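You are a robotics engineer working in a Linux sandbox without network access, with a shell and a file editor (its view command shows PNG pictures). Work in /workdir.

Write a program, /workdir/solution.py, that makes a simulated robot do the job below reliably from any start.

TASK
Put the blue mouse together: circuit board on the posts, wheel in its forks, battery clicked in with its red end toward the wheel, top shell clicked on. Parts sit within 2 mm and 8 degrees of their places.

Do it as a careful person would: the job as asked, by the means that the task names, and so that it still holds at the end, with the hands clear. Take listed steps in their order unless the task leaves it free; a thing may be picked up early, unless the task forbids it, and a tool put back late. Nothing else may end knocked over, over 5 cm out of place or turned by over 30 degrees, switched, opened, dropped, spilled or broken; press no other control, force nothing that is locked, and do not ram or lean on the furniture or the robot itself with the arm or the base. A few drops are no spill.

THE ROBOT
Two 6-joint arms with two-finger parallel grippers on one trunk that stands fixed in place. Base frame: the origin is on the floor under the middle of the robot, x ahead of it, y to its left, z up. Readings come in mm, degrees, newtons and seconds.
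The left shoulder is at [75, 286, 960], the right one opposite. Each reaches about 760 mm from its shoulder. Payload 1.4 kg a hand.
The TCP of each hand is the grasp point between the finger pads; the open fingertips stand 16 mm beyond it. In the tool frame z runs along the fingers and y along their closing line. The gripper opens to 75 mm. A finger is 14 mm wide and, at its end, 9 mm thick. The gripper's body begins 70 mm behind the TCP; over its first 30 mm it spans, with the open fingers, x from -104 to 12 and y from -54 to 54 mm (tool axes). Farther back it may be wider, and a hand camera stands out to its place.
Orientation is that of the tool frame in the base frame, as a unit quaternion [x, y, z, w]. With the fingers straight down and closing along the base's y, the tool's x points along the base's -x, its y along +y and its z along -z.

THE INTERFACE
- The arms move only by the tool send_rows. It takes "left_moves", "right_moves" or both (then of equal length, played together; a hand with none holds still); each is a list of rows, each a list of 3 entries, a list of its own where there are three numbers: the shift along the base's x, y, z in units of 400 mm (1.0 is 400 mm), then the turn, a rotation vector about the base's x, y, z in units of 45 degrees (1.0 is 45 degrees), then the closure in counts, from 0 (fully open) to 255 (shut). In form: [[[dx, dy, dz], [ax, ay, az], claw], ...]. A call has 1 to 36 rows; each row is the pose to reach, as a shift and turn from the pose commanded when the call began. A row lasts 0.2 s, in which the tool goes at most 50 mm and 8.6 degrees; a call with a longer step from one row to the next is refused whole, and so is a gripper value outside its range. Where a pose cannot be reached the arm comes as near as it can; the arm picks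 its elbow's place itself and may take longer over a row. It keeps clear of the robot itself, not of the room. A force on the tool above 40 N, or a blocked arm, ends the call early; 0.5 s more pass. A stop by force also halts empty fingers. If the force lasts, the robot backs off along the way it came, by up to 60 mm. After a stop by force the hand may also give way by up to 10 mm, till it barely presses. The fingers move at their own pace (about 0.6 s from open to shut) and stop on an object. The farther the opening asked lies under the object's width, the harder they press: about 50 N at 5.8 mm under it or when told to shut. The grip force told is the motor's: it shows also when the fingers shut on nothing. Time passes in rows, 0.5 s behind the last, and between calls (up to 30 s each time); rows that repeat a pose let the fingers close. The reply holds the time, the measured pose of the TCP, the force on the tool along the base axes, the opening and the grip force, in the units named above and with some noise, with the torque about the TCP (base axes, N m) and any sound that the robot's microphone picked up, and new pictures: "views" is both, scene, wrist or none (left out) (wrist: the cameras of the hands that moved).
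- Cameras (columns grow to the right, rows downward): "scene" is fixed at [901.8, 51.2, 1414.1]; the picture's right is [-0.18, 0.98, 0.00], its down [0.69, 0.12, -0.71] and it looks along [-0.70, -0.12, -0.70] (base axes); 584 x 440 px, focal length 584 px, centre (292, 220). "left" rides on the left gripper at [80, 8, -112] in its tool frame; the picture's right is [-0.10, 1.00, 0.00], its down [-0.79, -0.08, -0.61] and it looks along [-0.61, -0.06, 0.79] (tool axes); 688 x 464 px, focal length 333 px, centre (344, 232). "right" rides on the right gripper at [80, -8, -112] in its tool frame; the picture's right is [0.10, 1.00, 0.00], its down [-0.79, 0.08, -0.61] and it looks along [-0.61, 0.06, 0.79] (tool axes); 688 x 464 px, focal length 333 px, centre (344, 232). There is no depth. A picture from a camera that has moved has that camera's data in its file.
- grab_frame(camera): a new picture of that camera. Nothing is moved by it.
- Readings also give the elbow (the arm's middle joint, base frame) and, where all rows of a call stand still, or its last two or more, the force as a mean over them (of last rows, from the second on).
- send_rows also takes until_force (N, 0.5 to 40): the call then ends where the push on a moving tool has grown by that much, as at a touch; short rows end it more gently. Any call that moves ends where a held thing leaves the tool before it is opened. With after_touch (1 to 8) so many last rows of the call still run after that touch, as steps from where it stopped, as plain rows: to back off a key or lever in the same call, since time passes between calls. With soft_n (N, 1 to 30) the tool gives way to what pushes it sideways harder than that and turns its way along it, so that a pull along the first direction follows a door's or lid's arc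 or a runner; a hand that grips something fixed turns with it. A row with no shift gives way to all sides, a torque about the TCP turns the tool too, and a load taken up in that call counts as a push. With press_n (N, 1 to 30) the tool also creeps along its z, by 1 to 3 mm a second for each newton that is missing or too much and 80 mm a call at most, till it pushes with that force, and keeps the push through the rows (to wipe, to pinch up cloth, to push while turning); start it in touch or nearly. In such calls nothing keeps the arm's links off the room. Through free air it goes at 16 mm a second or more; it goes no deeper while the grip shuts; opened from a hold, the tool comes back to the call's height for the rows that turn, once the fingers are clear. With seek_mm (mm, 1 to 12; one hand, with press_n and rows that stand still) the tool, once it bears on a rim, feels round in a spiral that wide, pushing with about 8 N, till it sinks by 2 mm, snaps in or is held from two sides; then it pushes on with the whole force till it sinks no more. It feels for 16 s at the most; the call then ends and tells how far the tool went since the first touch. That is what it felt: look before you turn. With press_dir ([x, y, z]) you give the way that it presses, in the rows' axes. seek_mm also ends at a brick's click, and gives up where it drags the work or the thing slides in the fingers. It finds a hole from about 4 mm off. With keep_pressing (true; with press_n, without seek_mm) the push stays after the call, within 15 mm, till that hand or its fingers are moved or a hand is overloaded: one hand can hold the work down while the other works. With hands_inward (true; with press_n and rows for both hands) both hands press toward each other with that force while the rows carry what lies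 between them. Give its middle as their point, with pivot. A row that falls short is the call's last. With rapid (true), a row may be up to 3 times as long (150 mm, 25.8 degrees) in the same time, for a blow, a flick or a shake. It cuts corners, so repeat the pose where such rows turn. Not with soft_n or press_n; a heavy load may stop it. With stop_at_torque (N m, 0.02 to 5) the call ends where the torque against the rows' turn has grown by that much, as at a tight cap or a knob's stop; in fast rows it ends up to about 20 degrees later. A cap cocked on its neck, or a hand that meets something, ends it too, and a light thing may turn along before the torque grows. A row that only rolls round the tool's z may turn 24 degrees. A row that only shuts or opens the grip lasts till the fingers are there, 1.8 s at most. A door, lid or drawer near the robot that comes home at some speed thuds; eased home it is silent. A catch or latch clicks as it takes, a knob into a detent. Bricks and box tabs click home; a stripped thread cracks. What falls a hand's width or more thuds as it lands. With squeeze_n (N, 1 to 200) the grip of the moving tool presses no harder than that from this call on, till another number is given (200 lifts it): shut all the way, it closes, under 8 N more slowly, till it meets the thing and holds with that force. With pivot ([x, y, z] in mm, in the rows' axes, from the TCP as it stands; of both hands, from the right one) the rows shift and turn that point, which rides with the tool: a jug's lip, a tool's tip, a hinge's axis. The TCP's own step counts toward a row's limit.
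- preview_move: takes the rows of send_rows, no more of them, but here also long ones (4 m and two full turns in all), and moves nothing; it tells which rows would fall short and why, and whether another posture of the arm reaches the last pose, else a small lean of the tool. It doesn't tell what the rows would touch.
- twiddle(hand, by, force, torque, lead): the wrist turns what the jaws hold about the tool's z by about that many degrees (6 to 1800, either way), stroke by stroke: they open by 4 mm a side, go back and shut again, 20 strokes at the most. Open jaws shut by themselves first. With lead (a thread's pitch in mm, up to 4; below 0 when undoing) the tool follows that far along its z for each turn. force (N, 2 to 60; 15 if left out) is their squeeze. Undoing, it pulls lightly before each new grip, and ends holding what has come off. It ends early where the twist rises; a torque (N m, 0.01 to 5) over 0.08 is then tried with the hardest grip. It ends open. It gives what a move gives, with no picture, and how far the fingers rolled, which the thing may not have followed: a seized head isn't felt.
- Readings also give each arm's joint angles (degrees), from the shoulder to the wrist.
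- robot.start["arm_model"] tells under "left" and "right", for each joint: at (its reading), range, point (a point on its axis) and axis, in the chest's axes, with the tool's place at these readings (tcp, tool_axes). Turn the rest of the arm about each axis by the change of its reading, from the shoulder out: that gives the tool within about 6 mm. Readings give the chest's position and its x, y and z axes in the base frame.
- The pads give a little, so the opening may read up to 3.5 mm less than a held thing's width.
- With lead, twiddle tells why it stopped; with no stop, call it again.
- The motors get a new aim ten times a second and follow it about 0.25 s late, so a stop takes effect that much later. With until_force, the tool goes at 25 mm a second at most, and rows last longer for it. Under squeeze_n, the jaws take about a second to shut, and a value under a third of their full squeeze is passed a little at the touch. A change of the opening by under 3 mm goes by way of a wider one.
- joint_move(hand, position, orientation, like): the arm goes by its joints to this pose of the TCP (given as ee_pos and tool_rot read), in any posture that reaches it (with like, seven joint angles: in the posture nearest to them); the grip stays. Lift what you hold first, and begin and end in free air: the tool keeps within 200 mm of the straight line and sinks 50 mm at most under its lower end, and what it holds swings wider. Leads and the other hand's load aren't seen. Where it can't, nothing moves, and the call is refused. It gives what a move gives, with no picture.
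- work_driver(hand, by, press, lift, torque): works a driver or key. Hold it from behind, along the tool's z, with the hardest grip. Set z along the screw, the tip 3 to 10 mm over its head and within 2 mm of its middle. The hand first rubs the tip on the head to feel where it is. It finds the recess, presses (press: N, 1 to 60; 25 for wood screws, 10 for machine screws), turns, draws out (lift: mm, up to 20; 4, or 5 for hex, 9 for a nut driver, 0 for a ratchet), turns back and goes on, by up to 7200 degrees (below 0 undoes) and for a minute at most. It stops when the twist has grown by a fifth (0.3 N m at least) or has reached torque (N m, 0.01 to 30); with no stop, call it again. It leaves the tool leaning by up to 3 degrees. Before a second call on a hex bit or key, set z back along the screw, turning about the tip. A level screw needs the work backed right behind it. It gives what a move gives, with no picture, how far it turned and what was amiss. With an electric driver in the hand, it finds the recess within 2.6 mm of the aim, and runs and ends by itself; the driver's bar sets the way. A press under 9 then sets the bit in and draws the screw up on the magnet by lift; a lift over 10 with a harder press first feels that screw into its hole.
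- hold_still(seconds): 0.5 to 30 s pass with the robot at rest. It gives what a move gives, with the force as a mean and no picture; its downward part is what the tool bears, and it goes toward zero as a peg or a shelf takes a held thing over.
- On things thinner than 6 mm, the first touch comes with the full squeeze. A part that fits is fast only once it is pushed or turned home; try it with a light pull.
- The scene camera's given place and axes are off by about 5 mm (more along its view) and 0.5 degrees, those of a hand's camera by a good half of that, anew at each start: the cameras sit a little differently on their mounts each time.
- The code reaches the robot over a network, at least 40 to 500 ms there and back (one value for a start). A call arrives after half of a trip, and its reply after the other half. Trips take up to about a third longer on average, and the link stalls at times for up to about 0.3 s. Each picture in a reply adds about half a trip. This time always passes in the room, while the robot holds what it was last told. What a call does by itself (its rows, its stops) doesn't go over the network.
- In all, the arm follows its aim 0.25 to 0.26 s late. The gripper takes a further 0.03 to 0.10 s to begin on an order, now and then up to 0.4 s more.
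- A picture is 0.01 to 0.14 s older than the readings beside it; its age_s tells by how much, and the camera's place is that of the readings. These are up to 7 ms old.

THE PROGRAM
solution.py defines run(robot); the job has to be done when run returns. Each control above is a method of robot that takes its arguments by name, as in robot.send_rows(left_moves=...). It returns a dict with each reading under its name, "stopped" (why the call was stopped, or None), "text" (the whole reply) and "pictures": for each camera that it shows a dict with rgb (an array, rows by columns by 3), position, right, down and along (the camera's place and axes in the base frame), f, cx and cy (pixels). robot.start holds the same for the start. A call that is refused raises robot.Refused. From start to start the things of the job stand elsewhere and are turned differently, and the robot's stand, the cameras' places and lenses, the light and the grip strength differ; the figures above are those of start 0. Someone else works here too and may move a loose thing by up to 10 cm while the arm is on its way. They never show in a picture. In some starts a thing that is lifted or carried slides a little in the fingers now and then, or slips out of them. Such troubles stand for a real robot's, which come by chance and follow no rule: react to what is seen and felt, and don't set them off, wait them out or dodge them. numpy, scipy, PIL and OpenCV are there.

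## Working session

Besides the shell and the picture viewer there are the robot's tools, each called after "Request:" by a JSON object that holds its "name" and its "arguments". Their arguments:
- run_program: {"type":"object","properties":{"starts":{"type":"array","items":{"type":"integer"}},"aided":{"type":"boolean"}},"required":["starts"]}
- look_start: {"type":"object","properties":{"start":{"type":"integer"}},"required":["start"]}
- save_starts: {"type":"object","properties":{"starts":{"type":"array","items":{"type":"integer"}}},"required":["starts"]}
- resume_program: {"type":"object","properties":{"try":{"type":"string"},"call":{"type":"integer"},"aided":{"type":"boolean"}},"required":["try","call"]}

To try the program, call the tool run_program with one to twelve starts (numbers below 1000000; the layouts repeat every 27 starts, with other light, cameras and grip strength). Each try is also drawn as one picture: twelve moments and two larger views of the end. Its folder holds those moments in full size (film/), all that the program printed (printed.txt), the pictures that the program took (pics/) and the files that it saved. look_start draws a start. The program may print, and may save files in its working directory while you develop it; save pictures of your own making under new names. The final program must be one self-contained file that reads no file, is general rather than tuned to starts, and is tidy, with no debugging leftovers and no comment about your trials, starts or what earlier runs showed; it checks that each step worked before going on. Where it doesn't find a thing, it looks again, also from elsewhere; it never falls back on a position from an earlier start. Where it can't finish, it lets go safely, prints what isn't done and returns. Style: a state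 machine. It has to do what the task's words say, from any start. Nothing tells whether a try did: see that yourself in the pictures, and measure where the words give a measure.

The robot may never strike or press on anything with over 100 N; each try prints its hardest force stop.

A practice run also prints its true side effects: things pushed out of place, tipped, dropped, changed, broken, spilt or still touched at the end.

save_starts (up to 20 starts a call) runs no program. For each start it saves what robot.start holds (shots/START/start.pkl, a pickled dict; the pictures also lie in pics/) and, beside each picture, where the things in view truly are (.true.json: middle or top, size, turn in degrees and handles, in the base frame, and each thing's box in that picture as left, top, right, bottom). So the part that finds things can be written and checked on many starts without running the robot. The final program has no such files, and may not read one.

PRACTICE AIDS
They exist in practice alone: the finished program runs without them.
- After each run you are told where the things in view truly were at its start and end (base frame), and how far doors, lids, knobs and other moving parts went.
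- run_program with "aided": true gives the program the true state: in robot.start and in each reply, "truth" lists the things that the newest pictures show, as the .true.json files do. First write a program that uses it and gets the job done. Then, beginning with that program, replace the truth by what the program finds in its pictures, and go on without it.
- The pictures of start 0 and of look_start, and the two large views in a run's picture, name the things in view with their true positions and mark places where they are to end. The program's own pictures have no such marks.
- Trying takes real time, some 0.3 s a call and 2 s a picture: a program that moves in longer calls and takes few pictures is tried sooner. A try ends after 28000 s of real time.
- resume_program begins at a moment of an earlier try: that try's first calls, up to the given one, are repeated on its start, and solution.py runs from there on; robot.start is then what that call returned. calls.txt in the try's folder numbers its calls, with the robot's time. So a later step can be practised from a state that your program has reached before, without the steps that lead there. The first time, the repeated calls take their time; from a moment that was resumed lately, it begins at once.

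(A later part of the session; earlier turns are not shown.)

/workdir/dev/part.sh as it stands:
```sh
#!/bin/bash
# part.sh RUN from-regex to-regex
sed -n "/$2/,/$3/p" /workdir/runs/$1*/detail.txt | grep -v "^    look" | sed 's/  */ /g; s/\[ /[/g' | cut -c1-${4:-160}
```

```bash
cd /workdir; grep == runs/017*/detail.txt | grep -E "reach|inspect"; dev/part.sh 017 "== insert batt" "== find"; dev/part.sh 017 "== pick top" END
```

```text
runs/017_start15/detail.txt:== reach circuit board  #7 t=22 cpu=14 ('left', -1, -5, 0, 0)
runs/017_start15/detail.txt:== inspect circuit board  #42 t=104 cpu=49
runs/017_start15/detail.txt:== reach wheel  #45 t=114 cpu=57 ('left', -1, 0, 0, 0)
runs/017_start15/detail.txt:== inspect wheel  #80 t=183 cpu=87
runs/017_start15/detail.txt:== reach battery  #83 t=192 cpu=95 ('left', -1, 0, -4, 0)
runs/017_start15/detail.txt:== inspect battery  #130 t=285 cpu=134
runs/017_start15/detail.txt:== reach top shell  #133 t=294 cpu=141 ('right', -1, -10, 0, 0)
runs/017_start15/detail.txt:== inspect top shell  #187 t=406 cpu=190
runs/017_start21/detail.txt:== reach circuit board  #9 t=28 cpu=12 ('left', -1, 0, 0, 0)
runs/017_start21/detail.txt:== inspect circuit board  #40 t=110 cpu=41
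runs/017_start21/detail.txt:== reach wheel  #43 t=121 cpu=51 ('left', -1, 0, 0, 0)
runs/017_start21/detail.txt:== inspect wheel  #71 t=184 cpu=69
runs/017_start21/detail.txt:== reach battery  #76 t=197 cpu=76 ('left', 1, 0, -4, 0)
runs/017_start21/detail.txt:== inspect battery  #119 t=304 cpu=112
runs/017_start21/detail.txt:== reach top shell  #123 t=321 cpu=123 ('right', -1, -25, 0, 0)
runs/017_start21/detail.txt:== inspect top shell  #173 t=447 cpu=172
== insert battery #110 t=241 cpu=111
 shift #111 asked [0.3 -0. -2.5] went [1.6 -0.4 -2.9] twist 0.1 lead [0.2 -0.2 -1.1] F [-0.4 0. 0.8] op 12.6 
 shift #112 asked [-0.6 0.3 -2.5] went [-0.1 -0.4 -1.4] twist 0.1 lead [-0.3 0.5 -2.2] F [0.4 1.1 0.1] op 12.6 
 shift #113 asked [-0.5 0.5 -2.5] went [-0.3 0.9 -2.4] twist 0.0 lead [-0.5 0.1 -2.4] F [-0.2 0. 0.6] op 12.6 
 battery ok *0.29 s0.5 d0.2 n119 | 0.30 s0.5 d1.4 n120 [0.3 -0.3 11.8 -0.2 -0.2 -0.6] 1.2s
 bottom shell ok *0.55 s1.1 d0.5 n499 | 0.55 s0.2 d0.5 n501 [374.9 58.3 767.8] 2.9s
 shift #115 asked [0.1 0.4 -2.5] went [0.9 -0.1 -0.9] twist 0.1 lead [-1. 1. -4.] F [0.2 -0.3 0.5] op 12.6 
 shift #116 asked [-0.5 0.5 -2.5] went [0.1 0.2 -3.8] twist 0.1 lead [-1.6 1.3 -2.7] F [-0.2 0.5 0.4] op 12.6 
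 shift #117 asked [-0.6 0.4 -2.5] went [-0.5 0.3 -1.2] twist 0.1 lead [-1.7 1.4 -4. ] F [0.2 0. 1.6] op 12.6 
 battery ok *0.29 s0.5 d0.2 n92 | 0.30 s0.6 d3.0 n92 [0.5 -0. 5.5 -0.2 -0.3 -0.7] 1.1s
 bottom shell ok *0.55 s2.6 d0.9 n515 | 0.55 s0.6 d1.0 n515 [374.6 58.3 767.5] 3.0s
 shift #119 asked [-0.5 -0.1 -2.5] went [0.1 -0.2 -0.4] twist 0.1 lead [-2.1 1.6 -5.8] F [0.7 -0.4 3.1] op 12.6 
 shift #120 asked [-0.5 0. -2.5] went [-0.2 -0.3 -0.7] twist 0.1 lead [-2.5 2. -7.6] F [-0.4 0.7 3.4] op 12.6 
 shift #121 asked [-0.4 0.2 -2.5] went [0. -0.1 -0.6] twist 0.1 lead [-2.9 2.4 -9.5] F [-0.2 0. 3.7] op 12.6 
 battery ok *0.31 s0.3 d0.1 n88 | 0.34 s0.7 d3.3 n88 [0.9 -0.1 3.8 -0.2 -0.6 -0.9] 1.2s
 bottom shell ok *0.55 s3.5 d1.1 n520 | 0.56 s0.7 d1.2 n519 [374.4 58.5 767.2] 3.3s
 shift #123 asked [-0.5 -0. -2.5] went [0.6 -0.5 -0.3] twist 0.2 lead [-4. 3. -11.5] F [0.8 0.4 5.3] op 12.6 
 shift #124 asked [-0.9 0.3 -2.5] went [-0.3 -0.5 -1.8] twist 0.3 lead [-4.5 3.7 -12.3] F [0.5 -0.2 4.4] op 12.6 
 #125 heard: snap
 shift #125 asked [-0.7 0.5 -2.5] went [-0.2 -0.2 -1.2] twist 0.3 lead [-5. 4.4 -13.6] F [0.2 -0.3 4.2] op 12.6 
 battery ok *0.24 s0.4 d0.1 n75 | 0.29 s0.5 d2.0 n74 [1.3 -0.5 0.3 -0.3 -1.3 -1. ] 1.3s
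 bottom shell ok *0.49 s4.3 d1.7 n539 | 0.49 s0.7 d1.7 n537 [374. 58.6 766.5] 3.4s
 shift #127 asked [-0.5 0. -2.5] went [0.2 -0.2 -0.8] twist 0.2 lead [-5.4 4.8 -15.1] F [0.8 -0.1 6.1] op 12.6 
 battery ok *0.27 s0.3 d0.1 n80 | 0.29 s0.4 d1.4 n80 [0.7 0.4 -0.6 -0.2 -1.4 -1. ] 1.1s
 bottom shell ok *0.52 s2.6 d0.7 n542 | 0.52 s0.5 d0.8 n540 [373.8 58.6 766.3] 2.8s
== release battery #128 t=277 cpu=134
 grip #129 25.9 -> 26.0 0.1 F [0. 0.6 1.4]
 shift #130 asked [0. 0. 30.] went [-7.9 6.2 11.9] twist 2.0 lead [2.1 -1.9 2.6] F [0.4 0.3 -0.4] op 26.0 
== inspect battery #130 t=285 cpu=134
 bottom shell NO 0.21 s5.2 d4.2 n599 | 0.46 s2.3 d6.8 n650 [373.8 58.6 766.3] 2.9s
 battery NO 0.20 s4.9 d8.3 n134 | 0.22 s2.1 d8.7 n130 [0.5 0.8 -0.5 -0.2 -1.4 -1. ] 0.8s
== choose battery #131 t=285 cpu=138
== find top shell #131 t=285 cpu=138
== insert battery #103 t=262 cpu=91
 shift #104 asked [0.6 -0.5 -2.5] went [0.2 -0.5 -0.1] twist 0.2 lead [1.2 0.4 -1.1] F [0.3 1. -0.2] op 12.8 
 shift #105 asked [0.5 -0.2 -2.5] went [1.1 -0.4 -1.5] twist 0.3 lead [0.7 0.6 -2.1] F [0.1 -0.7 0. ] op 12.8 
 shift #106 asked [-0.2 0. -2.5] went [-0.2 -0.1 -2. ] twist 0.1 lead [0.6 0.7 -2.5] F [-1.1 0. 0.4] op 12.8 
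 battery ok *0.46 s0.2 d0.1 n120 | 0.46 s0.1 d0.2 n121 [0.2 -0.1 11.6 0.7 0.2 0.9] 1.1s
 bottom shell ok *0.49 s1.5 d0.5 n600 | 0.49 s1.3 d0.5 n602 [447.8 57. 761.5] 3.2s
 shift #108 asked [0.1 0.1 -2.5] went [0.8 -0.4 -2.3] twist 0.1 lead [-0. 1.2 -2.6] F [0. -0.4 0.2] op 12.8 
 shift #109 asked [-0.4 0.4 -2.5] went [-0.6 0.5 -2.6] twist 0.0 lead [0.1 1. -2.4] F [0.6 -0.1 0.4] op 12.8 
 shift #110 asked [-0.1 0.1 -2.5] went [0.1 0. -0.1] twist 0.0 lead [0. 1.1 -4.8] F [0.3 0.8 0.7] op 12.8 
 battery ok *0.46 s0.3 d0.1 n109 | 0.45 s0.2 d0.4 n113 [-0.3 0.1 6.2 0.9 -0. 0.9] 1.1s
 bottom shell ok *0.49 s1.3 d0.3 n608 | 0.48 s1.0 d0.3 n608 [447.9 56.9 761.7] 3.7s
 shift #112 asked [-0.1 -0.2 -2.5] went [0.1 -0.9 -0.3] twist 0.1 lead [0.1 1.3 -6.7] F [0.2 0.2 1.6] op 12.8 
 shift #113 asked [-0.2 0.4 -2.5] went [0.3 0.2 -0.6] twist 0.1 lead [-0.3 1.5 -8.5] F [-0.4 -0.3 3.3] op 12.8 
 shift #114 asked [-0.4 0.3 -2.5] went [0.3 0.1 -0.2] twist 0.1 lead [-0.9 1.6 -10.7] F [-0.1 -0.6 2.8] op 12.8 
 battery ok *0.46 s0.4 d0.1 n105 | 0.48 s0.2 d0.4 n107 [0.6 0.2 4.7 1.2 -0.4 1. ] 1.1s
 bottom shell ok *0.49 s1.5 d0.4 n637 | 0.49 s0.9 d0.4 n628 [448.2 56.9 761.5] 3.9s
 shift #116 asked [-0.3 0. -2.5] went [1. -0.8 -0.3] twist 0.3 lead [-1.7 2.3 -12.4] F [-0.5 0.3 3.3] op 12.8 
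 battery ok *0.46 s0.4 d0.1 n103 | 0.47 s0.2 d0.5 n107 [1. 0.2 4. 1.5 -0.6 1. ] 1.2s
 bottom shell ok *0.49 s2.7 d0.8 n640 | 0.49 s1.1 d0.8 n638 [448.5 56.9 761. ] 3.8s
== release battery #117 t=295 cpu=112
 grip #118 25.9 -> 25.7 0.0 F [-1. 0.8 1.8]
 shift #119 asked [0. 0. 30.] went [-4.6 4.1 16.2] twist 1.4 lead [2. -2. 4.9] F [-0.5 -0.1 -0.4] op 25.7 
== inspect battery #119 t=304 cpu=112
 bottom shell NO 0.22 s2.6 d1.3 n686 | 0.33 s2.1 d2.7 n711 [448.5 56.9 761. ] 3.2s
 battery ok *0.41 s2.6 d4.0 n138 | 0.22 s1.0 d2.7 n122 [-2.9 0. 4.2 2. -0.5 -1.8] 0.8s
== choose battery #120 t=304 cpu=117
== find top shell #120 t=304 cpu=117
== pick top shell #146 t=320 cpu=146
 grip #147 0.0 -> 56.5 59.7 F [2. 0.7 0.2]
 shift #148 asked [0. 0. 35.] went [-2.7 -1.3 29.6] twist 0.4 lead [1.5 1.4 5.5] F [1.2 1.2 -1.2] op 56.5 
 top shell ok *0.48 s0.4 d0.5 n350 | 0.48 s0.1 d0.5 n350 [134.7 -5. 21.2 -0.8 0.5 -0.6] 1.8s
== carry top shell #149 t=323 cpu=147
 travel #150 right [374.1 58.7 844.6] miss [-1.2 -1. 2.7] q [47. 53. 57. 63. 90. 4.] F [1.4 1.6 -0.3]
 top shell ok *0.32 s0.4 d0.2 n350 | 0.32 s0.1 d0.2 n350 [-1.3 1.6 52.9 -0.2 0.1 0.2] 1.4s
 bottom shell NO 0.32 s4.0 d8.3 n218 | 0.19 s2.0 d2.9 n225 [376.5 61.4 763.1] 2.9s
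== align top shell #151 t=328 cpu=152
 shift #152 asked [-0.2 -1.9 -10.3] went [-1.6 -5.1 -8.4] twist 0.5 lead [1.1 1.4 0.5] F [1.6 1. 1. ] op 56.5 
 shift #153 asked [1.3 2.8 -2.7] went [2. 3.6 1.8] twist 0.6 lead [0.4 0.7 -3.8] F [-1.3 -1.3 0. ] op 56.5 
 shift #154 asked [-0.6 -0.5 -4.3] went [-0.2 -0.1 -4.4] twist 0.2 lead [0.1 0.3 -3.7] F [0.7 -0.3 0.1] op 56.5 
 top shell ok *0.28 s0.2 d0.0 n350 | 0.28 s0.0 d0.1 n350 [-1.2 0.6 41.9 0.1 0.1 0.2] 1.4s
 bottom shell NO 0.14 s2.1 d4.2 n274 | 0.31 s1.9 d6.5 n273 [376.5 61.4 763.1] 2.8s
 shift #156 asked [0.3 -1.2 -10.3] went [1.3 -1. -9.9] twist 0.1 lead [-0.1 -0.5 -4.1] F [0.1 0.9 0.7] op 56.5 
 shift #157 asked [-0.8 -0.2 0. ] went [-0.5 0.4 -0.6] twist 0.0 lead [-0.4 -1.1 -3.4] F [0. 0.5 0. ] op 56.5 
 shift #158 asked [-0.4 -0.6 0. ] went [-0.5 -1.6 -2.5] twist 0.1 lead [-0.3 -0.2 -0.9] F [-0.4 1. 0.8] op 56.5 
 shift #159 asked [0.1 0.9 0. ] went [-0.1 -0.1 0. ] twist 0.0 lead [-0.1 0.8 -0.9] F [0.7 0.3 0.5] op 56.5 
 top shell ok *0.28 s0.2 d0.1 n350 | 0.28 s0.0 d0.1 n350 [-0.7 -0.9 29.3 -0.1 0.2 0.1] 1.6s
 bottom shell NO 0.13 s1.1 d2.7 n182 | 0.30 s2.0 d9.0 n79 [376.5 61.4 763.1] 2.9s
 shift #161 asked [1. 0.2 0. ] went [1.5 -0.1 -0.4] twist 0.1 lead [0.3 0.4 -0.8] F [-1.3 -1.5 -0.4] op 56.5 
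 shift #162 asked [-0.4 0.4 0. ] went [0. 0. 0.] twist 0.0 lead [-0.1 0.7 -0.8] F [-1.3 -1.3 0. ] op 56.5 
 shift #163 asked [-0.4 0.4 0. ] went [-0.5 0.4 0. ] twist 0.0 lead [0. 0.7 -0.8] F [-0.6 -1.6 -0.6] op 56.5 
== insert top shell #163 t=354 cpu=162
 shift #164 asked [-0. -0. -2.5] went [0.1 -0.1 -1.3] twist 0.1 lead [-0. 0.7 -1.9] F [-0.4 0.2 -0.8] op 56.5 
 shift #165 asked [-0.1 -0. -2.5] went [0.2 0.3 -1.5] twist 0.2 lead [-0.3 0.4 -2.9] F [0.8 0.6 -0.2] op 56.5 
 shift #166 asked [-0.2 -0.2 -2.5] went [0.2 -0.1 -1.8] twist 0.1 lead [-0.7 0.4 -3.5] F [0.6 -0.6 -0.1] op 56.5 
 top shell ok *0.30 s0.1 d0.0 n350 | 0.30 s0.0 d0.0 n350 [-1.1 0.5 24.3 0.2 0.2 0.1] 1.7s
 bottom shell NO 0.20 s2.8 d5.4 n183 | 0.35 s2.2 d9.9 n85 [376.5 61.4 763.1] 2.7s
 shift #168 asked [0.2 -0.7 -2.5] went [0.7 -1.1 -2.3] twist 0.1 lead [-0.3 -0.1 -3.8] F [-0.6 -0.1 -0.1] op 56.5 
 shift #169 asked [-0.2 -0. -2.5] went [-0.2 0.4 -2.1] twist 0.2 lead [-0.3 -0.5 -4.1] F [-0.1 -0.1 0.7] op 56.5 
 shift #170 asked [-0.1 -0.3 -2.5] went [-0.5 0.2 -3.9] twist 0.0 lead [0.1 -1. -2.7] F [0. -0.4 0.9] op 56.5 
 top shell ok *0.26 s0.2 d0.1 n350 | 0.27 s0.0 d0.1 n350 [-2. 0.3 16.3 0.3 0.2 0.2] 1.5s
 bottom shell NO 0.15 s1.8 d4.1 n114 | 0.30 s1.7 d6.0 n122 [376.5 61.4 763.1] 3.1s
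 shift #172 asked [0.7 -0.9 -2.5] went [0.8 -2.2 -3.4] twist 0.2 lead [0.8 -0.7 -2.2] F [-0.6 -1.2 -0.1] op 56.5 
 shift #173 asked [0.3 0.3 -2.5] went [0.2 -0. -2.3] twist 0.1 lead [0.9 -0.4 -2.3] F [1.3 0. -1. ] op 56.5 
 shift #174 asked [0.2 0.4 -2.5] went [1. 0.6 -2.6] twist 0.2 lead [0.1 -0.6 -2.2] F [-0.7 0.6 0.4] op 56.5 
 top shell ok *0.26 s0.1 d0.0 n350 | 0.26 s0.0 d0.0 n350 [-0.7 0.5 8.2 0.1 0.2 0. ] 1.5s
 bottom shell NO 0.26 s1.4 d3.4 n109 | 0.41 s1.3 d4.3 n85 [376.5 61.4 763.1] 3.0s
 shift #176 asked [0.1 -0.5 -2.5] went [1.1 -1.2 -2.5] twist 0.2 lead [0.1 -0.7 -2.3] F [0. -0.2 0.4] op 56.5 
 shift #177 asked [-0.5 0.2 -2.5] went [-0.1 0.5 -0.9] twist 0.1 lead [-0.3 -0.9 -3.9] F [-0.3 -0.5 0.9] op 56.5 
 shift #178 asked [-0.4 -0.1 -2.5] went [-0.1 -0. -0.1] twist 0.0 lead [-0.6 -1. -6.3] F [1.2 1.1 2.7] op 56.5 
 top shell ok *0.26 s0.1 d0.0 n350 | 0.26 s0.0 d0.0 n350 [-0.8 0.5 4.9 0.2 0.2 0.1] 1.6s
 bottom shell NO 0.15 s0.9 d2.2 n124 | 0.39 s1.8 d5.5 n262 [376.5 61.4 763.1] 2.6s
 shift #180 asked [0.1 -0.5 -2.5] went [0.8 -1. -0.4] twist 0.1 lead [-0.3 -1.3 -8.6] F [1.4 1.8 4.7] op 56.5 
 shift #181 asked [-0.3 0. -2.5] went [-0.3 0. -0.3] twist 0.0 lead [-0.4 -1.3 -10.8] F [1.4 0.7 3.6] op 56.5 
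 shift #182 asked [-0.1 0. -2.5] went [0.1 -0. -0.2] twist 0.0 lead [-0.6 -1.2 -13.1] F [1.4 0.9 5. ] op 56.5 
 top shell NO 0.23 s1.0 d0.1 n366 | 0.23 s0.1 d0.1 n364 [-1. 0.5 4.1 0.3 0.2 0.1] 1.5s
 bottom shell NO 0.15 s0.8 d2.1 n125 | 0.35 s1.5 d5.1 n87 [376.5 61.4 763.1] 2.9s
 shift #184 asked [0.3 -0.6 -2.5] went [1. -1.2 -0.2] twist 0.2 lead [-0.6 -1.6 -15.4] F [1.4 1.4 6.3] op 56.5 
 top shell NO 0.23 s1.3 d0.1 n365 | 0.23 s0.1 d0.1 n365 [-0.8 0.5 3.9 0.4 0.3 0. ] 1.4s
 bottom shell NO 0.15 s1.3 d3.4 n69 | 0.40 s1.7 d5.5 n262 [376.5 61.4 763.1] 2.6s
== release top shell #185 t=398 cpu=190
 grip #186 64.0 -> 64.5 0.0 F [-1.5 -1.6 1.4]
 shift #187 asked [0. 0. 30.] went [-2.9 -4. 13.6] twist 1.4 lead [2.2 2. 5.4] F [1.7 1.1 0.5] op 64.5 
== inspect top shell #187 t=406 cpu=190
 bottom shell NO 0.18 s1.4 d3.8 n56 | 0.42 s1.9 d5.6 n243 [376.5 61.4 763.1] 2.5s
 top shell ok *0.31 s1.3 d0.5 n346 | 0.31 s0.5 d0.5 n347 [-0.7 0.5 3.5 -2.2 2.9 -0.2] 1.8s
== choose top shell #188 t=406 cpu=195
== finish #188 t=406 cpu=195
 travel #189 right [250. -310. 980.] miss [-3.4 -0.6 -0.1] q [-4. -7. 111. 79. 90. 0.] F [1.7 -0.1 -0.5]
END calls 189 t=416 cpu=195
== pick top shell #134 t=348 cpu=128
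 grip #135 0.0 -> 56.8 57.9 F [-0.4 -0.5 -0.2]
 shift #136 asked [0. 0. 35.] went [-2.1 -0.8 29.3] twist 0.7 lead [1.7 0.8 5.2] F [1.3 1. 0.4] op 56.3 
 top shell ok *0.49 s0.9 d1.4 n336 | 0.49 s0.3 d1.4 n336 [136.3 3.6 22. -1.9 0.3 0.8] 1.6s
== carry top shell #137 t=352 cpu=129
 travel #138 right [445.2 53.2 843.2] miss [1.9 -0.3 5.2] q [41. 48. 69. 40. 88. -2.] F [2.2 1.3 0. ]
 top shell ok *0.44 s0.7 d0.1 n328 | 0.45 s0.2 d0.2 n329 [-0.9 -1. 50.2 -0.6 0.5 0.5] 1.5s
 bottom shell ok *0.48 s3.6 d2.0 n347 | 0.51 s1.2 d2.0 n346 [448. 57.1 761.2] 2.6s
== align top shell #139 t=358 cpu=134
 shift #140 asked [1.9 -0.8 -7. ] went [2.3 -0.8 -3.4] twist 0.3 lead [0.6 0.1 1.5] F [1.1 0.5 0.3] op 56.3 
 shift #141 asked [-0.4 -0. -3.3] went [-0.9 -0.2 -2.7] twist 0.0 lead [1.1 0.2 1. ] F [0.4 -0.3 0. ] op 56.3 
 top shell ok *0.45 s0.5 d0.1 n329 | 0.45 s0.2 d0.1 n328 [0.6 0.2 42.1 0.4 0.1 -0.3] 1.6s
 bottom shell ok *0.51 s1.7 d0.4 n331 | 0.52 s0.6 d0.3 n355 [447.8 57.2 761.2] 3.0s
 shift #143 asked [-0.6 0.5 -10.6] went [-0.5 1.5 -5.9] twist 0.5 lead [0.2 -0.5 -3.2] F [1.1 -0.6 1. ] op 56.3 
 shift #144 asked [-0.1 -0.9 -5.3] went [-0.6 -1.6 -5.3] twist 0.1 lead [0.7 0.2 -3.3] F [-0.7 0.1 0.2] op 56.3 
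 shift #145 asked [0.5 0.6 0. ] went [-0.4 -0.1 -3. ] twist 0.3 lead [1.5 0.8 -0.3] F [-2. -1.4 0.7] op 56.3 
 shift #146 asked [0.8 0.6 0. ] went [1.6 1.2 0.9] twist 0.2 lead [0.8 0.3 -1.1] F [-0.9 -1.6 -0.7] op 56.3 
 top shell ok *0.42 s0.4 d0.2 n328 | 0.42 s0.1 d0.3 n329 [0.8 1.2 28.8 0.7 0. 0.1] 1.7s
 bottom shell ok *0.46 s1.3 d0.2 n385 | 0.46 s1.2 d0.5 n406 [447.9 57.6 761.5] 3.3s
 shift #148 asked [-1. -0.3 0. ] went [-0.9 0.4 0.2] twist 0.1 lead [-0.1 -0.2 -1.1] F [-0.2 0.2 -0.4] op 56.3 
 shift #149 asked [-0.2 -0.6 0. ] went [-0.5 -1. -1.1] twist 0.2 lead [0.1 0.2 -0.1] F [0.5 -0.1 0.5] op 56.3 
== insert top shell #149 t=386 cpu=144
 shift #150 asked [-0. 0.2 -2.5] went [-0.1 0.8 -0.8] twist 0.2 lead [0.1 -0.4 -1.8] F [0. 0.5 -0.2] op 56.3 
 shift #151 asked [-0. -0.2 -2.5] went [0.5 0.3 -1.4] twist 0.1 lead [-0.4 -0.9 -2.9] F [-0.1 0.2 -0.5] op 56.3 
 shift #152 asked [-0.3 -0.4 -2.5] went [-0.1 -0.3 -2.4] twist 0.2 lead [-0.5 -1. -2.9] F [-0.1 -1.3 0.2] op 56.3 
 top shell ok *0.38 s0.3 d0.2 n327 | 0.38 s0.1 d0.2 n327 [0.1 1. 23.4 1.2 0. 0.2] 1.7s
 bottom shell ok *0.40 s1.4 d0.5 n377 | 0.40 s1.0 d0.4 n380 [447.8 58. 761.8] 3.3s
 shift #154 asked [-0.7 -0.2 -2.5] went [-1.5 -0.4 -2.4] twist 0.1 lead [-0.3 -0.9 -2.8] F [0.5 0.4 0. ] op 56.3 
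 shift #155 asked [0.2 0.1 -2.5] went [-0.2 -0. -3.7] twist 0.2 lead [0. -0.8 -1.8] F [1.1 -0.6 1. ] op 56.3 
 shift #156 asked [0.3 0.1 -2.5] went [0.3 0.1 -1. ] twist 0.1 lead [0. -0.7 -3.3] F [-0.9 0.6 0.5] op 56.3 
 top shell ok *0.35 s0.4 d0.2 n328 | 0.36 s0.1 d0.4 n343 [0.8 0.3 16.4 1.3 -0. 0.2] 1.3s
 bottom shell ok *0.32 s0.8 d0.4 n302 | 0.32 s0.5 d0.6 n306 [447.9 58. 761.8] 2.7s
 shift #158 asked [-0.3 0.2 -2.5] went [-1.3 0.2 -2.5] twist 0.2 lead [-0. -0.4 -3.1] F [-1.1 -1. 0.4] op 56.3 
 shift #159 asked [0.4 0.1 -2.5] went [0.9 0.3 -2.5] twist 0.1 lead [-0.5 -0.7 -3.1] F [-0.6 0.8 -0.2] op 56.3 
 shift #160 asked [-0.1 -0.1 -2.5] went [-0.3 -0.3 -1.9] twist 0.1 lead [-0.2 -0.5 -3.7] F [-0.2 -0.7 -0.1] op 56.3 
 top shell ok *0.36 s0.3 d0.1 n318 | 0.36 s0.1 d0.1 n318 [0.6 0.3 9.5 1.4 -0.1 0.3] 1.5s
 bottom shell ok *0.35 s0.8 d0.3 n230 | 0.36 s0.5 d0.6 n235 [447.9 57.8 761.8] 3.2s
 shift #162 asked [-0.3 0.1 -2.5] went [-1. 0.3 -3. ] twist 0.1 lead [-0.3 -0.5 -2.9] F [0. 0.3 0.7] op 56.3 
 shift #163 asked [0.3 -0.1 -2.5] went [1.2 0.6 -1.2] twist 0.3 lead [-1.2 -1.2 -4.2] F [-0.7 0. 0.4] op 56.3 
 shift #164 asked [-0.4 -0.5 -2.5] went [0.2 0.3 -0.4] twist 0.0 lead [-1.8 -1.9 -6.3] F [0.8 0.1 1.5] op 56.3 
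 top shell ok *0.37 s0.2 d0.0 n312 | 0.37 s0.1 d0.1 n301 [0.3 2. 4.9 1.6 -0.2 0.3] 1.5s
 bottom shell ok *0.42 s1.3 d0.7 n176 | 0.43 s0.3 d0.8 n176 [447.9 57.9 761.4] 2.8s
 shift #166 asked [-0.7 -0.4 -2.5] went [-1.2 -0.5 -2.4] twist 0.1 lead [-1.9 -1.9 -6.2] F [1. 1. 2.8] op 56.3 
 shift #167 asked [-0. -0.1 -2.5] went [-0.1 0.3 -0.1] twist 0.1 lead [-1.8 -2.3 -8.7] F [1.6 0.1 3.4] op 56.3 
 shift #168 asked [0.1 -0.3 -2.5] went [0.4 0. 0.1] twist 0.3 lead [-2.2 -2.6 -11.2] F [0.8 1.3 4.8] op 56.3 
 top shell ok *0.33 s0.3 d0.1 n312 | 0.34 s0.4 d1.6 n253 [0.5 1.4 1.8 1.8 -0.2 0.3] 1.5s
 bottom shell ok *0.41 s1.8 d1.1 n169 | 0.42 s0.7 d1.4 n168 [447.9 57.6 761. ] 2.4s
 shift #170 asked [-0.3 -0.2 -2.5] went [-0.3 0.8 0.1] twist 0.3 lead [-2.9 -3.4 -13.3] F [0.8 0.9 5.7] op 56.3 
 top shell ok *0.35 s1.2 d0.2 n298 | 0.35 s0.1 d0.1 n300 [-0.1 1.7 1.5 1.7 -0.2 0.3] 1.5s
 bottom shell ok *0.42 s1.9 d1.1 n180 | 0.43 s0.6 d1.2 n178 [447.8 57.5 760.7] 2.9s
== release top shell #171 t=438 cpu=172
 grip #172 64.0 -> 64.8 0.1 F [-0.7 -0.9 1.2]
 shift #173 asked [0. 0. 30.] went [-4. -4.4 15.4] twist 1.6 lead [1.8 1.8 4.6] F [-0.7 -0.6 -0.4] op 64.8 
== inspect top shell #173 t=447 cpu=172
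 bottom shell ok *0.54 s1.6 d1.5 n109 | 0.58 s0.5 d1.7 n105 [447.6 57.3 760.8] 2.6s
 top shell ok *0.39 s0.6 d0.5 n308 | 0.39 s0.2 d0.5 n308 [0.3 0.8 1.3 0.1 0.2 0.5] 1.2s
== choose top shell #174 t=447 cpu=177
== finish #174 t=447 cpu=177
 travel #175 right [250. -310. 980.] miss [0. -1.1 -0.8] q [-3. -7. 109. 81. 90. -1.] F [0.5 0.3 -0.2]
END calls 175 t=457 cpu=177
```

```bash
cd /workdir && ls && wc -l src/* dev/* && cat src/a_geom.py src/c_parts.py
```

```text
dev
pics
runs
shots
solution.py
src
start0
view
      71 src/a_geom.py
     108 src/b_mesh.py
     147 src/c_parts.py
     213 src/d_vision.py
     110 src/e_arm.py
     132 src/f_belief.py
     126 src/g_sight.py
     100 src/h_plan.py
     233 src/i_work.py
     175 src/j_task.py
      14 dev/base.pkl
      34 dev/battery.pkl
      28 dev/bench.py
      47 dev/board.pkl
      30 dev/board2.pkl
       6 dev/build.sh
      19 dev/bviews.pkl
      34 dev/calib.py
      24 dev/ex1.py
      33 dev/ex2.py
      23 dev/ex3.py
      16 dev/ex4.py
      25 dev/ex5.py
      17 dev/ex6.py
      31 dev/ex7.py
      20 dev/ex8.py
      93 dev/explib.py
      39 dev/finger.pkl
      28 dev/fit_all.py
      18 dev/fit_base.py
      58 dev/fit_finger.py
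      20 dev/fric.py
     123 dev/hooks.py
      42 dev/kin.py
      31 dev/lib.py
       3 dev/part.sh
      19 dev/plot.py
   59249 dev/ref004.pkl
   75004 dev/ref005.pkl
   15402 dev/ref006.pkl
   19768 dev/ref007.pkl
      14 dev/replay.py
     119 dev/shapes.py
      15 dev/t1.py
      16 dev/t2.py
      11 dev/t3.py
      37 dev/t4.py
       9 dev/t5.py
       8 dev/t6.py
      12 dev/t7.py
      25 dev/tools.py
       6 dev/top.pkl
      10 dev/wheel.pkl
      18 dev/wild.txt
  172013 total
import copy
import dataclasses
import functools
import itertools

import cv2
import numpy as np
from scipy.spatial import Delaunay
from scipy.spatial.transform import Rotation

# Lengths are in mm, angles in radians unless a name says otherwise, poses are 4 x 4 matrices.

# ---------------------------------------------------------------- geometry

X, Y, Z = np.eye(3)
DEG = np.pi / 180


def unit(v):
    return v / np.maximum(np.linalg.norm(v, axis=-1, keepdims=True), 1e-12)


def turn(v):
    """The rotation matrix of a rotation vector."""
    angle = float(np.sqrt(np.dot(v, v)))
    if angle < 1e-12:
        return np.eye(3)
    x, y, z = np.asarray(v) / angle
    k = np.array([[0, -z, y], [z, 0, -x], [-y, x, 0]])
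    return np.eye(3) + np.sin(angle) * k + (1 - np.cos(angle)) * k @ k


def turn_vector(rot):
    return Rotation.from_matrix(rot).as_rotvec()


def pose(place=(0, 0, 0), rot=None):
    out = np.eye(4)
    out[:3, 3] = place
    if rot is not None:
        out[:3, :3] = rot
    return out


def inverse(frame):
    return pose(-frame[:3, :3].T @ frame[:3, 3], frame[:3, :3].T)


def apply(frame, points):
    return np.asarray(points, float) @ frame[:3, :3].T + frame[:3, 3]


def nudge(frame, step):
    """The pose after a shift and a turn (six numbers) along its own axes."""
    return frame @ pose(step[:3], turn(step[3:]))


def difference(frame, other):
    """The six numbers that nudge frame to other."""
    rel = inverse(frame) @ other
    return np.r_[rel[:3, 3], turn_vector(rel[:3, :3])]


def heading(frame):
    return np.arctan2(frame[1, 0] - frame[0, 1], frame[0, 0] + frame[1, 1])


def tilt(frame):
    return np.arccos(np.clip(frame[2, 2], -1, 1))


GREY, WHITE, STEEL, DULL = (100, 106, 110), (215, 215, 205), (175, 172, 160), (120, 120, 116)
GREEN, BLACK, CREAM, RED = (50, 100, 65), (48, 48, 48), (190, 180, 135), (195, 45, 45)
GOLD, ORANGE, BLUE, PALE, DARK = (200, 150, 50), (215, 100, 30), (45, 90, 170), (165, 165, 160), (25, 30, 45)

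# Each part's x points to the mouse's right, its y to the mouse's front (the wheel's end), its z up.
STATIONS = 58 * np.array([-1, -.965, -.91, -.83, -.72, -.55, -.3, 0, .3, .55, .72, .83, .91, .965, 1])


def half_width(y):
    return 29.05 * (1 - np.abs(y / 59.55) ** 3.17) ** (1 / 3.17)


def bottom_shell():
    model = Model()
    outline = mirrored(np.c_[half_width(STATIONS), STATIONS])
    inside = outline * (0.88, 0.94)
    model.loft([at_height(outline, 0), at_height(outline, 7.1), at_height(inside, 7.1), at_height(inside, 1)], GREY)
    outer, inner = (mirrored(np.vstack([np.multiply(quarter, (1, -1)), quarter[-2::-1]])) for quarter in (
        [(12.4, 55.2), (17.0, 52.1), (21.5, 45.2), (25.3, 30.3), (26.4, 0)],
        [(11.8, 53.7), (15.7, 51.3), (20.0, 44.9), (23.8, 30.3), (24.9, 0)]))
    model.loft([at_height(outer, 1.2), at_height(outer, 11), at_height(inner, 11), at_height(inner, 2)], GREY)
    for side in (-1, 1):
        model.lathe((side * 12, 15, 0), Z, [(3.35, 2), (3.35, 5.1)], GREY, 12)
        model.lathe((side * 12, 15, 0), Z, [(1.55, 5.1), (1.55, 9.8), (0.3, 12.5)], [DULL, DULL, STEEL, STEEL], 10)
        for span in ((-49.8, -35.1), (-9.2, 5.4)):
            model.box((side * 8.4, side * 9.65), span, (2, 9.6), GREY)
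    model.box((-12, 12), (40.5, 43.4), (2, 5.1), GREY)
    for span in ((-50.3, -48.8), (3.4, 5.9)):
        model.box((-7.3, 7.3), span, (2, 15.1), [DULL, DULL, STEEL])
    for xs, ys in (((-4.15, 4.15), (-5.85, -4.05)), ((-0.9, 0.9), (-9.1, -0.8)), ((-3.7, 3.7), (-40.8, -39.1))):
        model.box(xs, ys, (2, 2.1), WHITE)
    return model.finish()


def circuit_board():
    model = Model()
    holes = [circle(2.18, 12, (side * 12, -13))[::-1] for side in (-1, 1)]
    model.plate([rounded((-17.5, 17.5), (-18, 18), 2.1), *holes], (0, 1.6), GREEN)
    model.box((-5.5, 5.5), (-16, -8), (1.6, 4.05), BLACK)
    model.lathe((0, -12, 0), Z, [(1.5, 4.05), (1.5, 4.25)], GOLD, 12)
    for side in (-1, 1):
        model.box((side * 10.3, side * 16.25), (2.6, 15.4), (1.6, 8), BLACK)
        model.box((side * 11.75, side * 14.8), (11.25, 12.8), (8, 8.95), RED)
        model.box((side * 4.2, side * 7.6), (1, 11.05), (1.6, 13.9), CREAM)
        for end in (-1, 1):
            model.loft([at_height(np.multiply([(x, y), (7.6, y), (7.6, 5.05), (x, 5.05)], (side, end)) + (0, 6), z)
                        for x, y, z in ((4.2, 1.8, 12.9), (4.2, 1.8, 15.8), (5.55, 3.8, 18.4))], CREAM)
    return model.finish()


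def scroll_wheel():
    model = Model()
    model.lathe((0, 0, 0), X, [(12, -3.5), (12, 3.5)], ORANGE, 28)
    for side in (-1, 1):
        model.lathe((0, 0, 0), X, [(8.5, side * 3.5), (8.5, side * 4.1)], PALE)
        model.lathe((0, 0, 0), X, [(1.4, side * 4.1), (1.4, side * 8.7)], STEEL, 10)
    return model.finish()


def battery_cell():
    model = Model()
    model.lathe((0, 0, 0), Y, [(5.7, -25.1), (6.95, -25), (6.95, 10.15), (6.95, 24), (2.6, 24), (2.6, 25.4)],
                [STEEL, BLACK, BLACK, RED, RED, STEEL, STEEL], 24)
    return model.finish()


def top_shell():
    crest = [14.9, 18.5, 21.4, 24.55, 26.2, 27.9, 27.85, 26.85, 25.05, 22.8, 20.6, 18.45, 16.7, 14.6, 12.6]
    across = np.cos(np.linspace(0, np.pi, 21))
    across = np.r_[1, np.sign(across) * np.abs(across) ** 0.8, -1]

    def surface(x, y):
        x, y = np.broadcast_arrays(x, y)
        dome = (1 - np.minimum(1, np.abs(x / half_width(y))) ** 2.6) ** (1 / 2.6)
        return np.c_[x, y, 7.7 + (np.interp(y, STATIONS, crest) - 7.7) * dome]

    def section(y):
        points = surface(across * half_width(y), y)
        points[[0, -1], 2] = 0
        return points

    model = Model()
    model.loft([section(y) for y in STATIONS], BLUE)
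    model.seam(section(2.1)[1:-1])
    for span in ((2.1, 21.2), (46.9, 57)):
        model.seam(surface(0, np.linspace(*span, 4)))
    model.loft([surface([-4.4, 4.4, 4.4, -4.4], y) + np.outer([-0.3, -0.3, 0.25, 0.25], Z)
                for y in np.linspace(21.2, 46.9, 5)], DARK)
    return model.finish()


# Cuts through a finger: tool z, front and back x, thickness at front and back, gap to the pad's plane.
FINGER = np.array([(16, 3.4, -7.2, 2.7, 2, 0), (13, 3.2, -10.2, 3.5, 3, 0), (8, 3.4, -15.1, 4.2, 4, 0),
                   (0, 3.4, -22.5, 5.7, 5, 0.2), (-10, 3.2, -31.5, 7.5, 6, 0.8), (-25, 3.7, -45, 13, 8, 1.7),
                   (-45, 3.3, -60.5, 22, 10, 2.4), (-68, 10, -90, 23, 12, 3.5)])


def gripper(opening):
    model = Model()
    for side in (-1, 1):
        model.loft([np.array([(x, side * (opening / 2 + y), z)
                              for x, y in ((front, gap), (front, thick), (back, thin), (back, gap))])
                    for z, front, back, thick, thin, gap in FINGER], BLACK)
    model.box((-100, 10), (-54, 54), (-100, -68), BLACK)
    return model.finish(exact=model.points[:, 2] > -50)


@dataclasses.dataclass(eq=False)
class Part:
    name: str
    model: Model
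    hue: tuple              # middle, spread (degrees) and least saturation of its colour
    area: float             # of that colour, seen from above
    sure: float             # share of its edges that shows when its model fits
    rest: float = 0         # height of its origin over what it lies on
    lean: float = 3         # degrees by which it may lean where it lies
    axis: int = None        # it looks the same when it is turned about this axis
    seat: tuple = None      # its origin when it is in place, in the bottom shell's axes
    entry: float = 0        # height over the seat at which it can first touch
    hold: tuple = None      # where the fingertips go; they close along its x
    shifts: tuple = (0,)    # how far along its y they may go instead
    width: float = 0        # between the pads
    room: float = 12        # the fingers open this much wider
    steepest: int = 0       # degrees by which the fingers' backs may be pitched down
    clicks: bool = False

    def __post_init__(self):
        self.low, self.high = self.model.points.min(0), self.model.points.max(0)
        self.centre = (self.low + self.high) / 2
        self.middle = self.rest + self.centre[2]

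    def spreads(self, shift, angle):
        angle = np.broadcast_to(angle, 3) * (np.arange(3) != self.axis)
        return spreads(shift, angle)


BASE = Part("bottom shell", bottom_shell(), None, 5000, 0.48, rest=0.8, lean=0.3)
BOARD = Part("circuit board", circuit_board(), (145, 40, 0.09), 900, 0.4, lean=20,
             seat=(0, 28, 5.1), entry=7.4, hold=(0, 6, 10.8), width=15.2, steepest=15)
WHEEL = Part("wheel", scroll_wheel(), (20, 11, 0.5), 250, 0.28, rest=13, axis=0,
             seat=(0, 34, 20.4), entry=14, hold=(0, 0, 5.2), width=8.2, room=16, steepest=10)
BATTERY = Part("battery", battery_cell(), (358, 11, 0.42), 190, 0.36, rest=7, axis=1,
               seat=(0, -22.7, 9), entry=13, hold=(0, 0, -3.2), width=13.9, clicks=True)
TOP = Part("top shell", top_shell(), (217, 16, 0.35), 5500, 0.38,
           seat=(0, 0, 7.1), entry=25.5, hold=(0, 0, 3), shifts=(0, -12, 12, -24), width=58, room=6,
           steepest=10, clicks=True)
ORDER = (BOARD, WHEEL, BATTERY, TOP)
```

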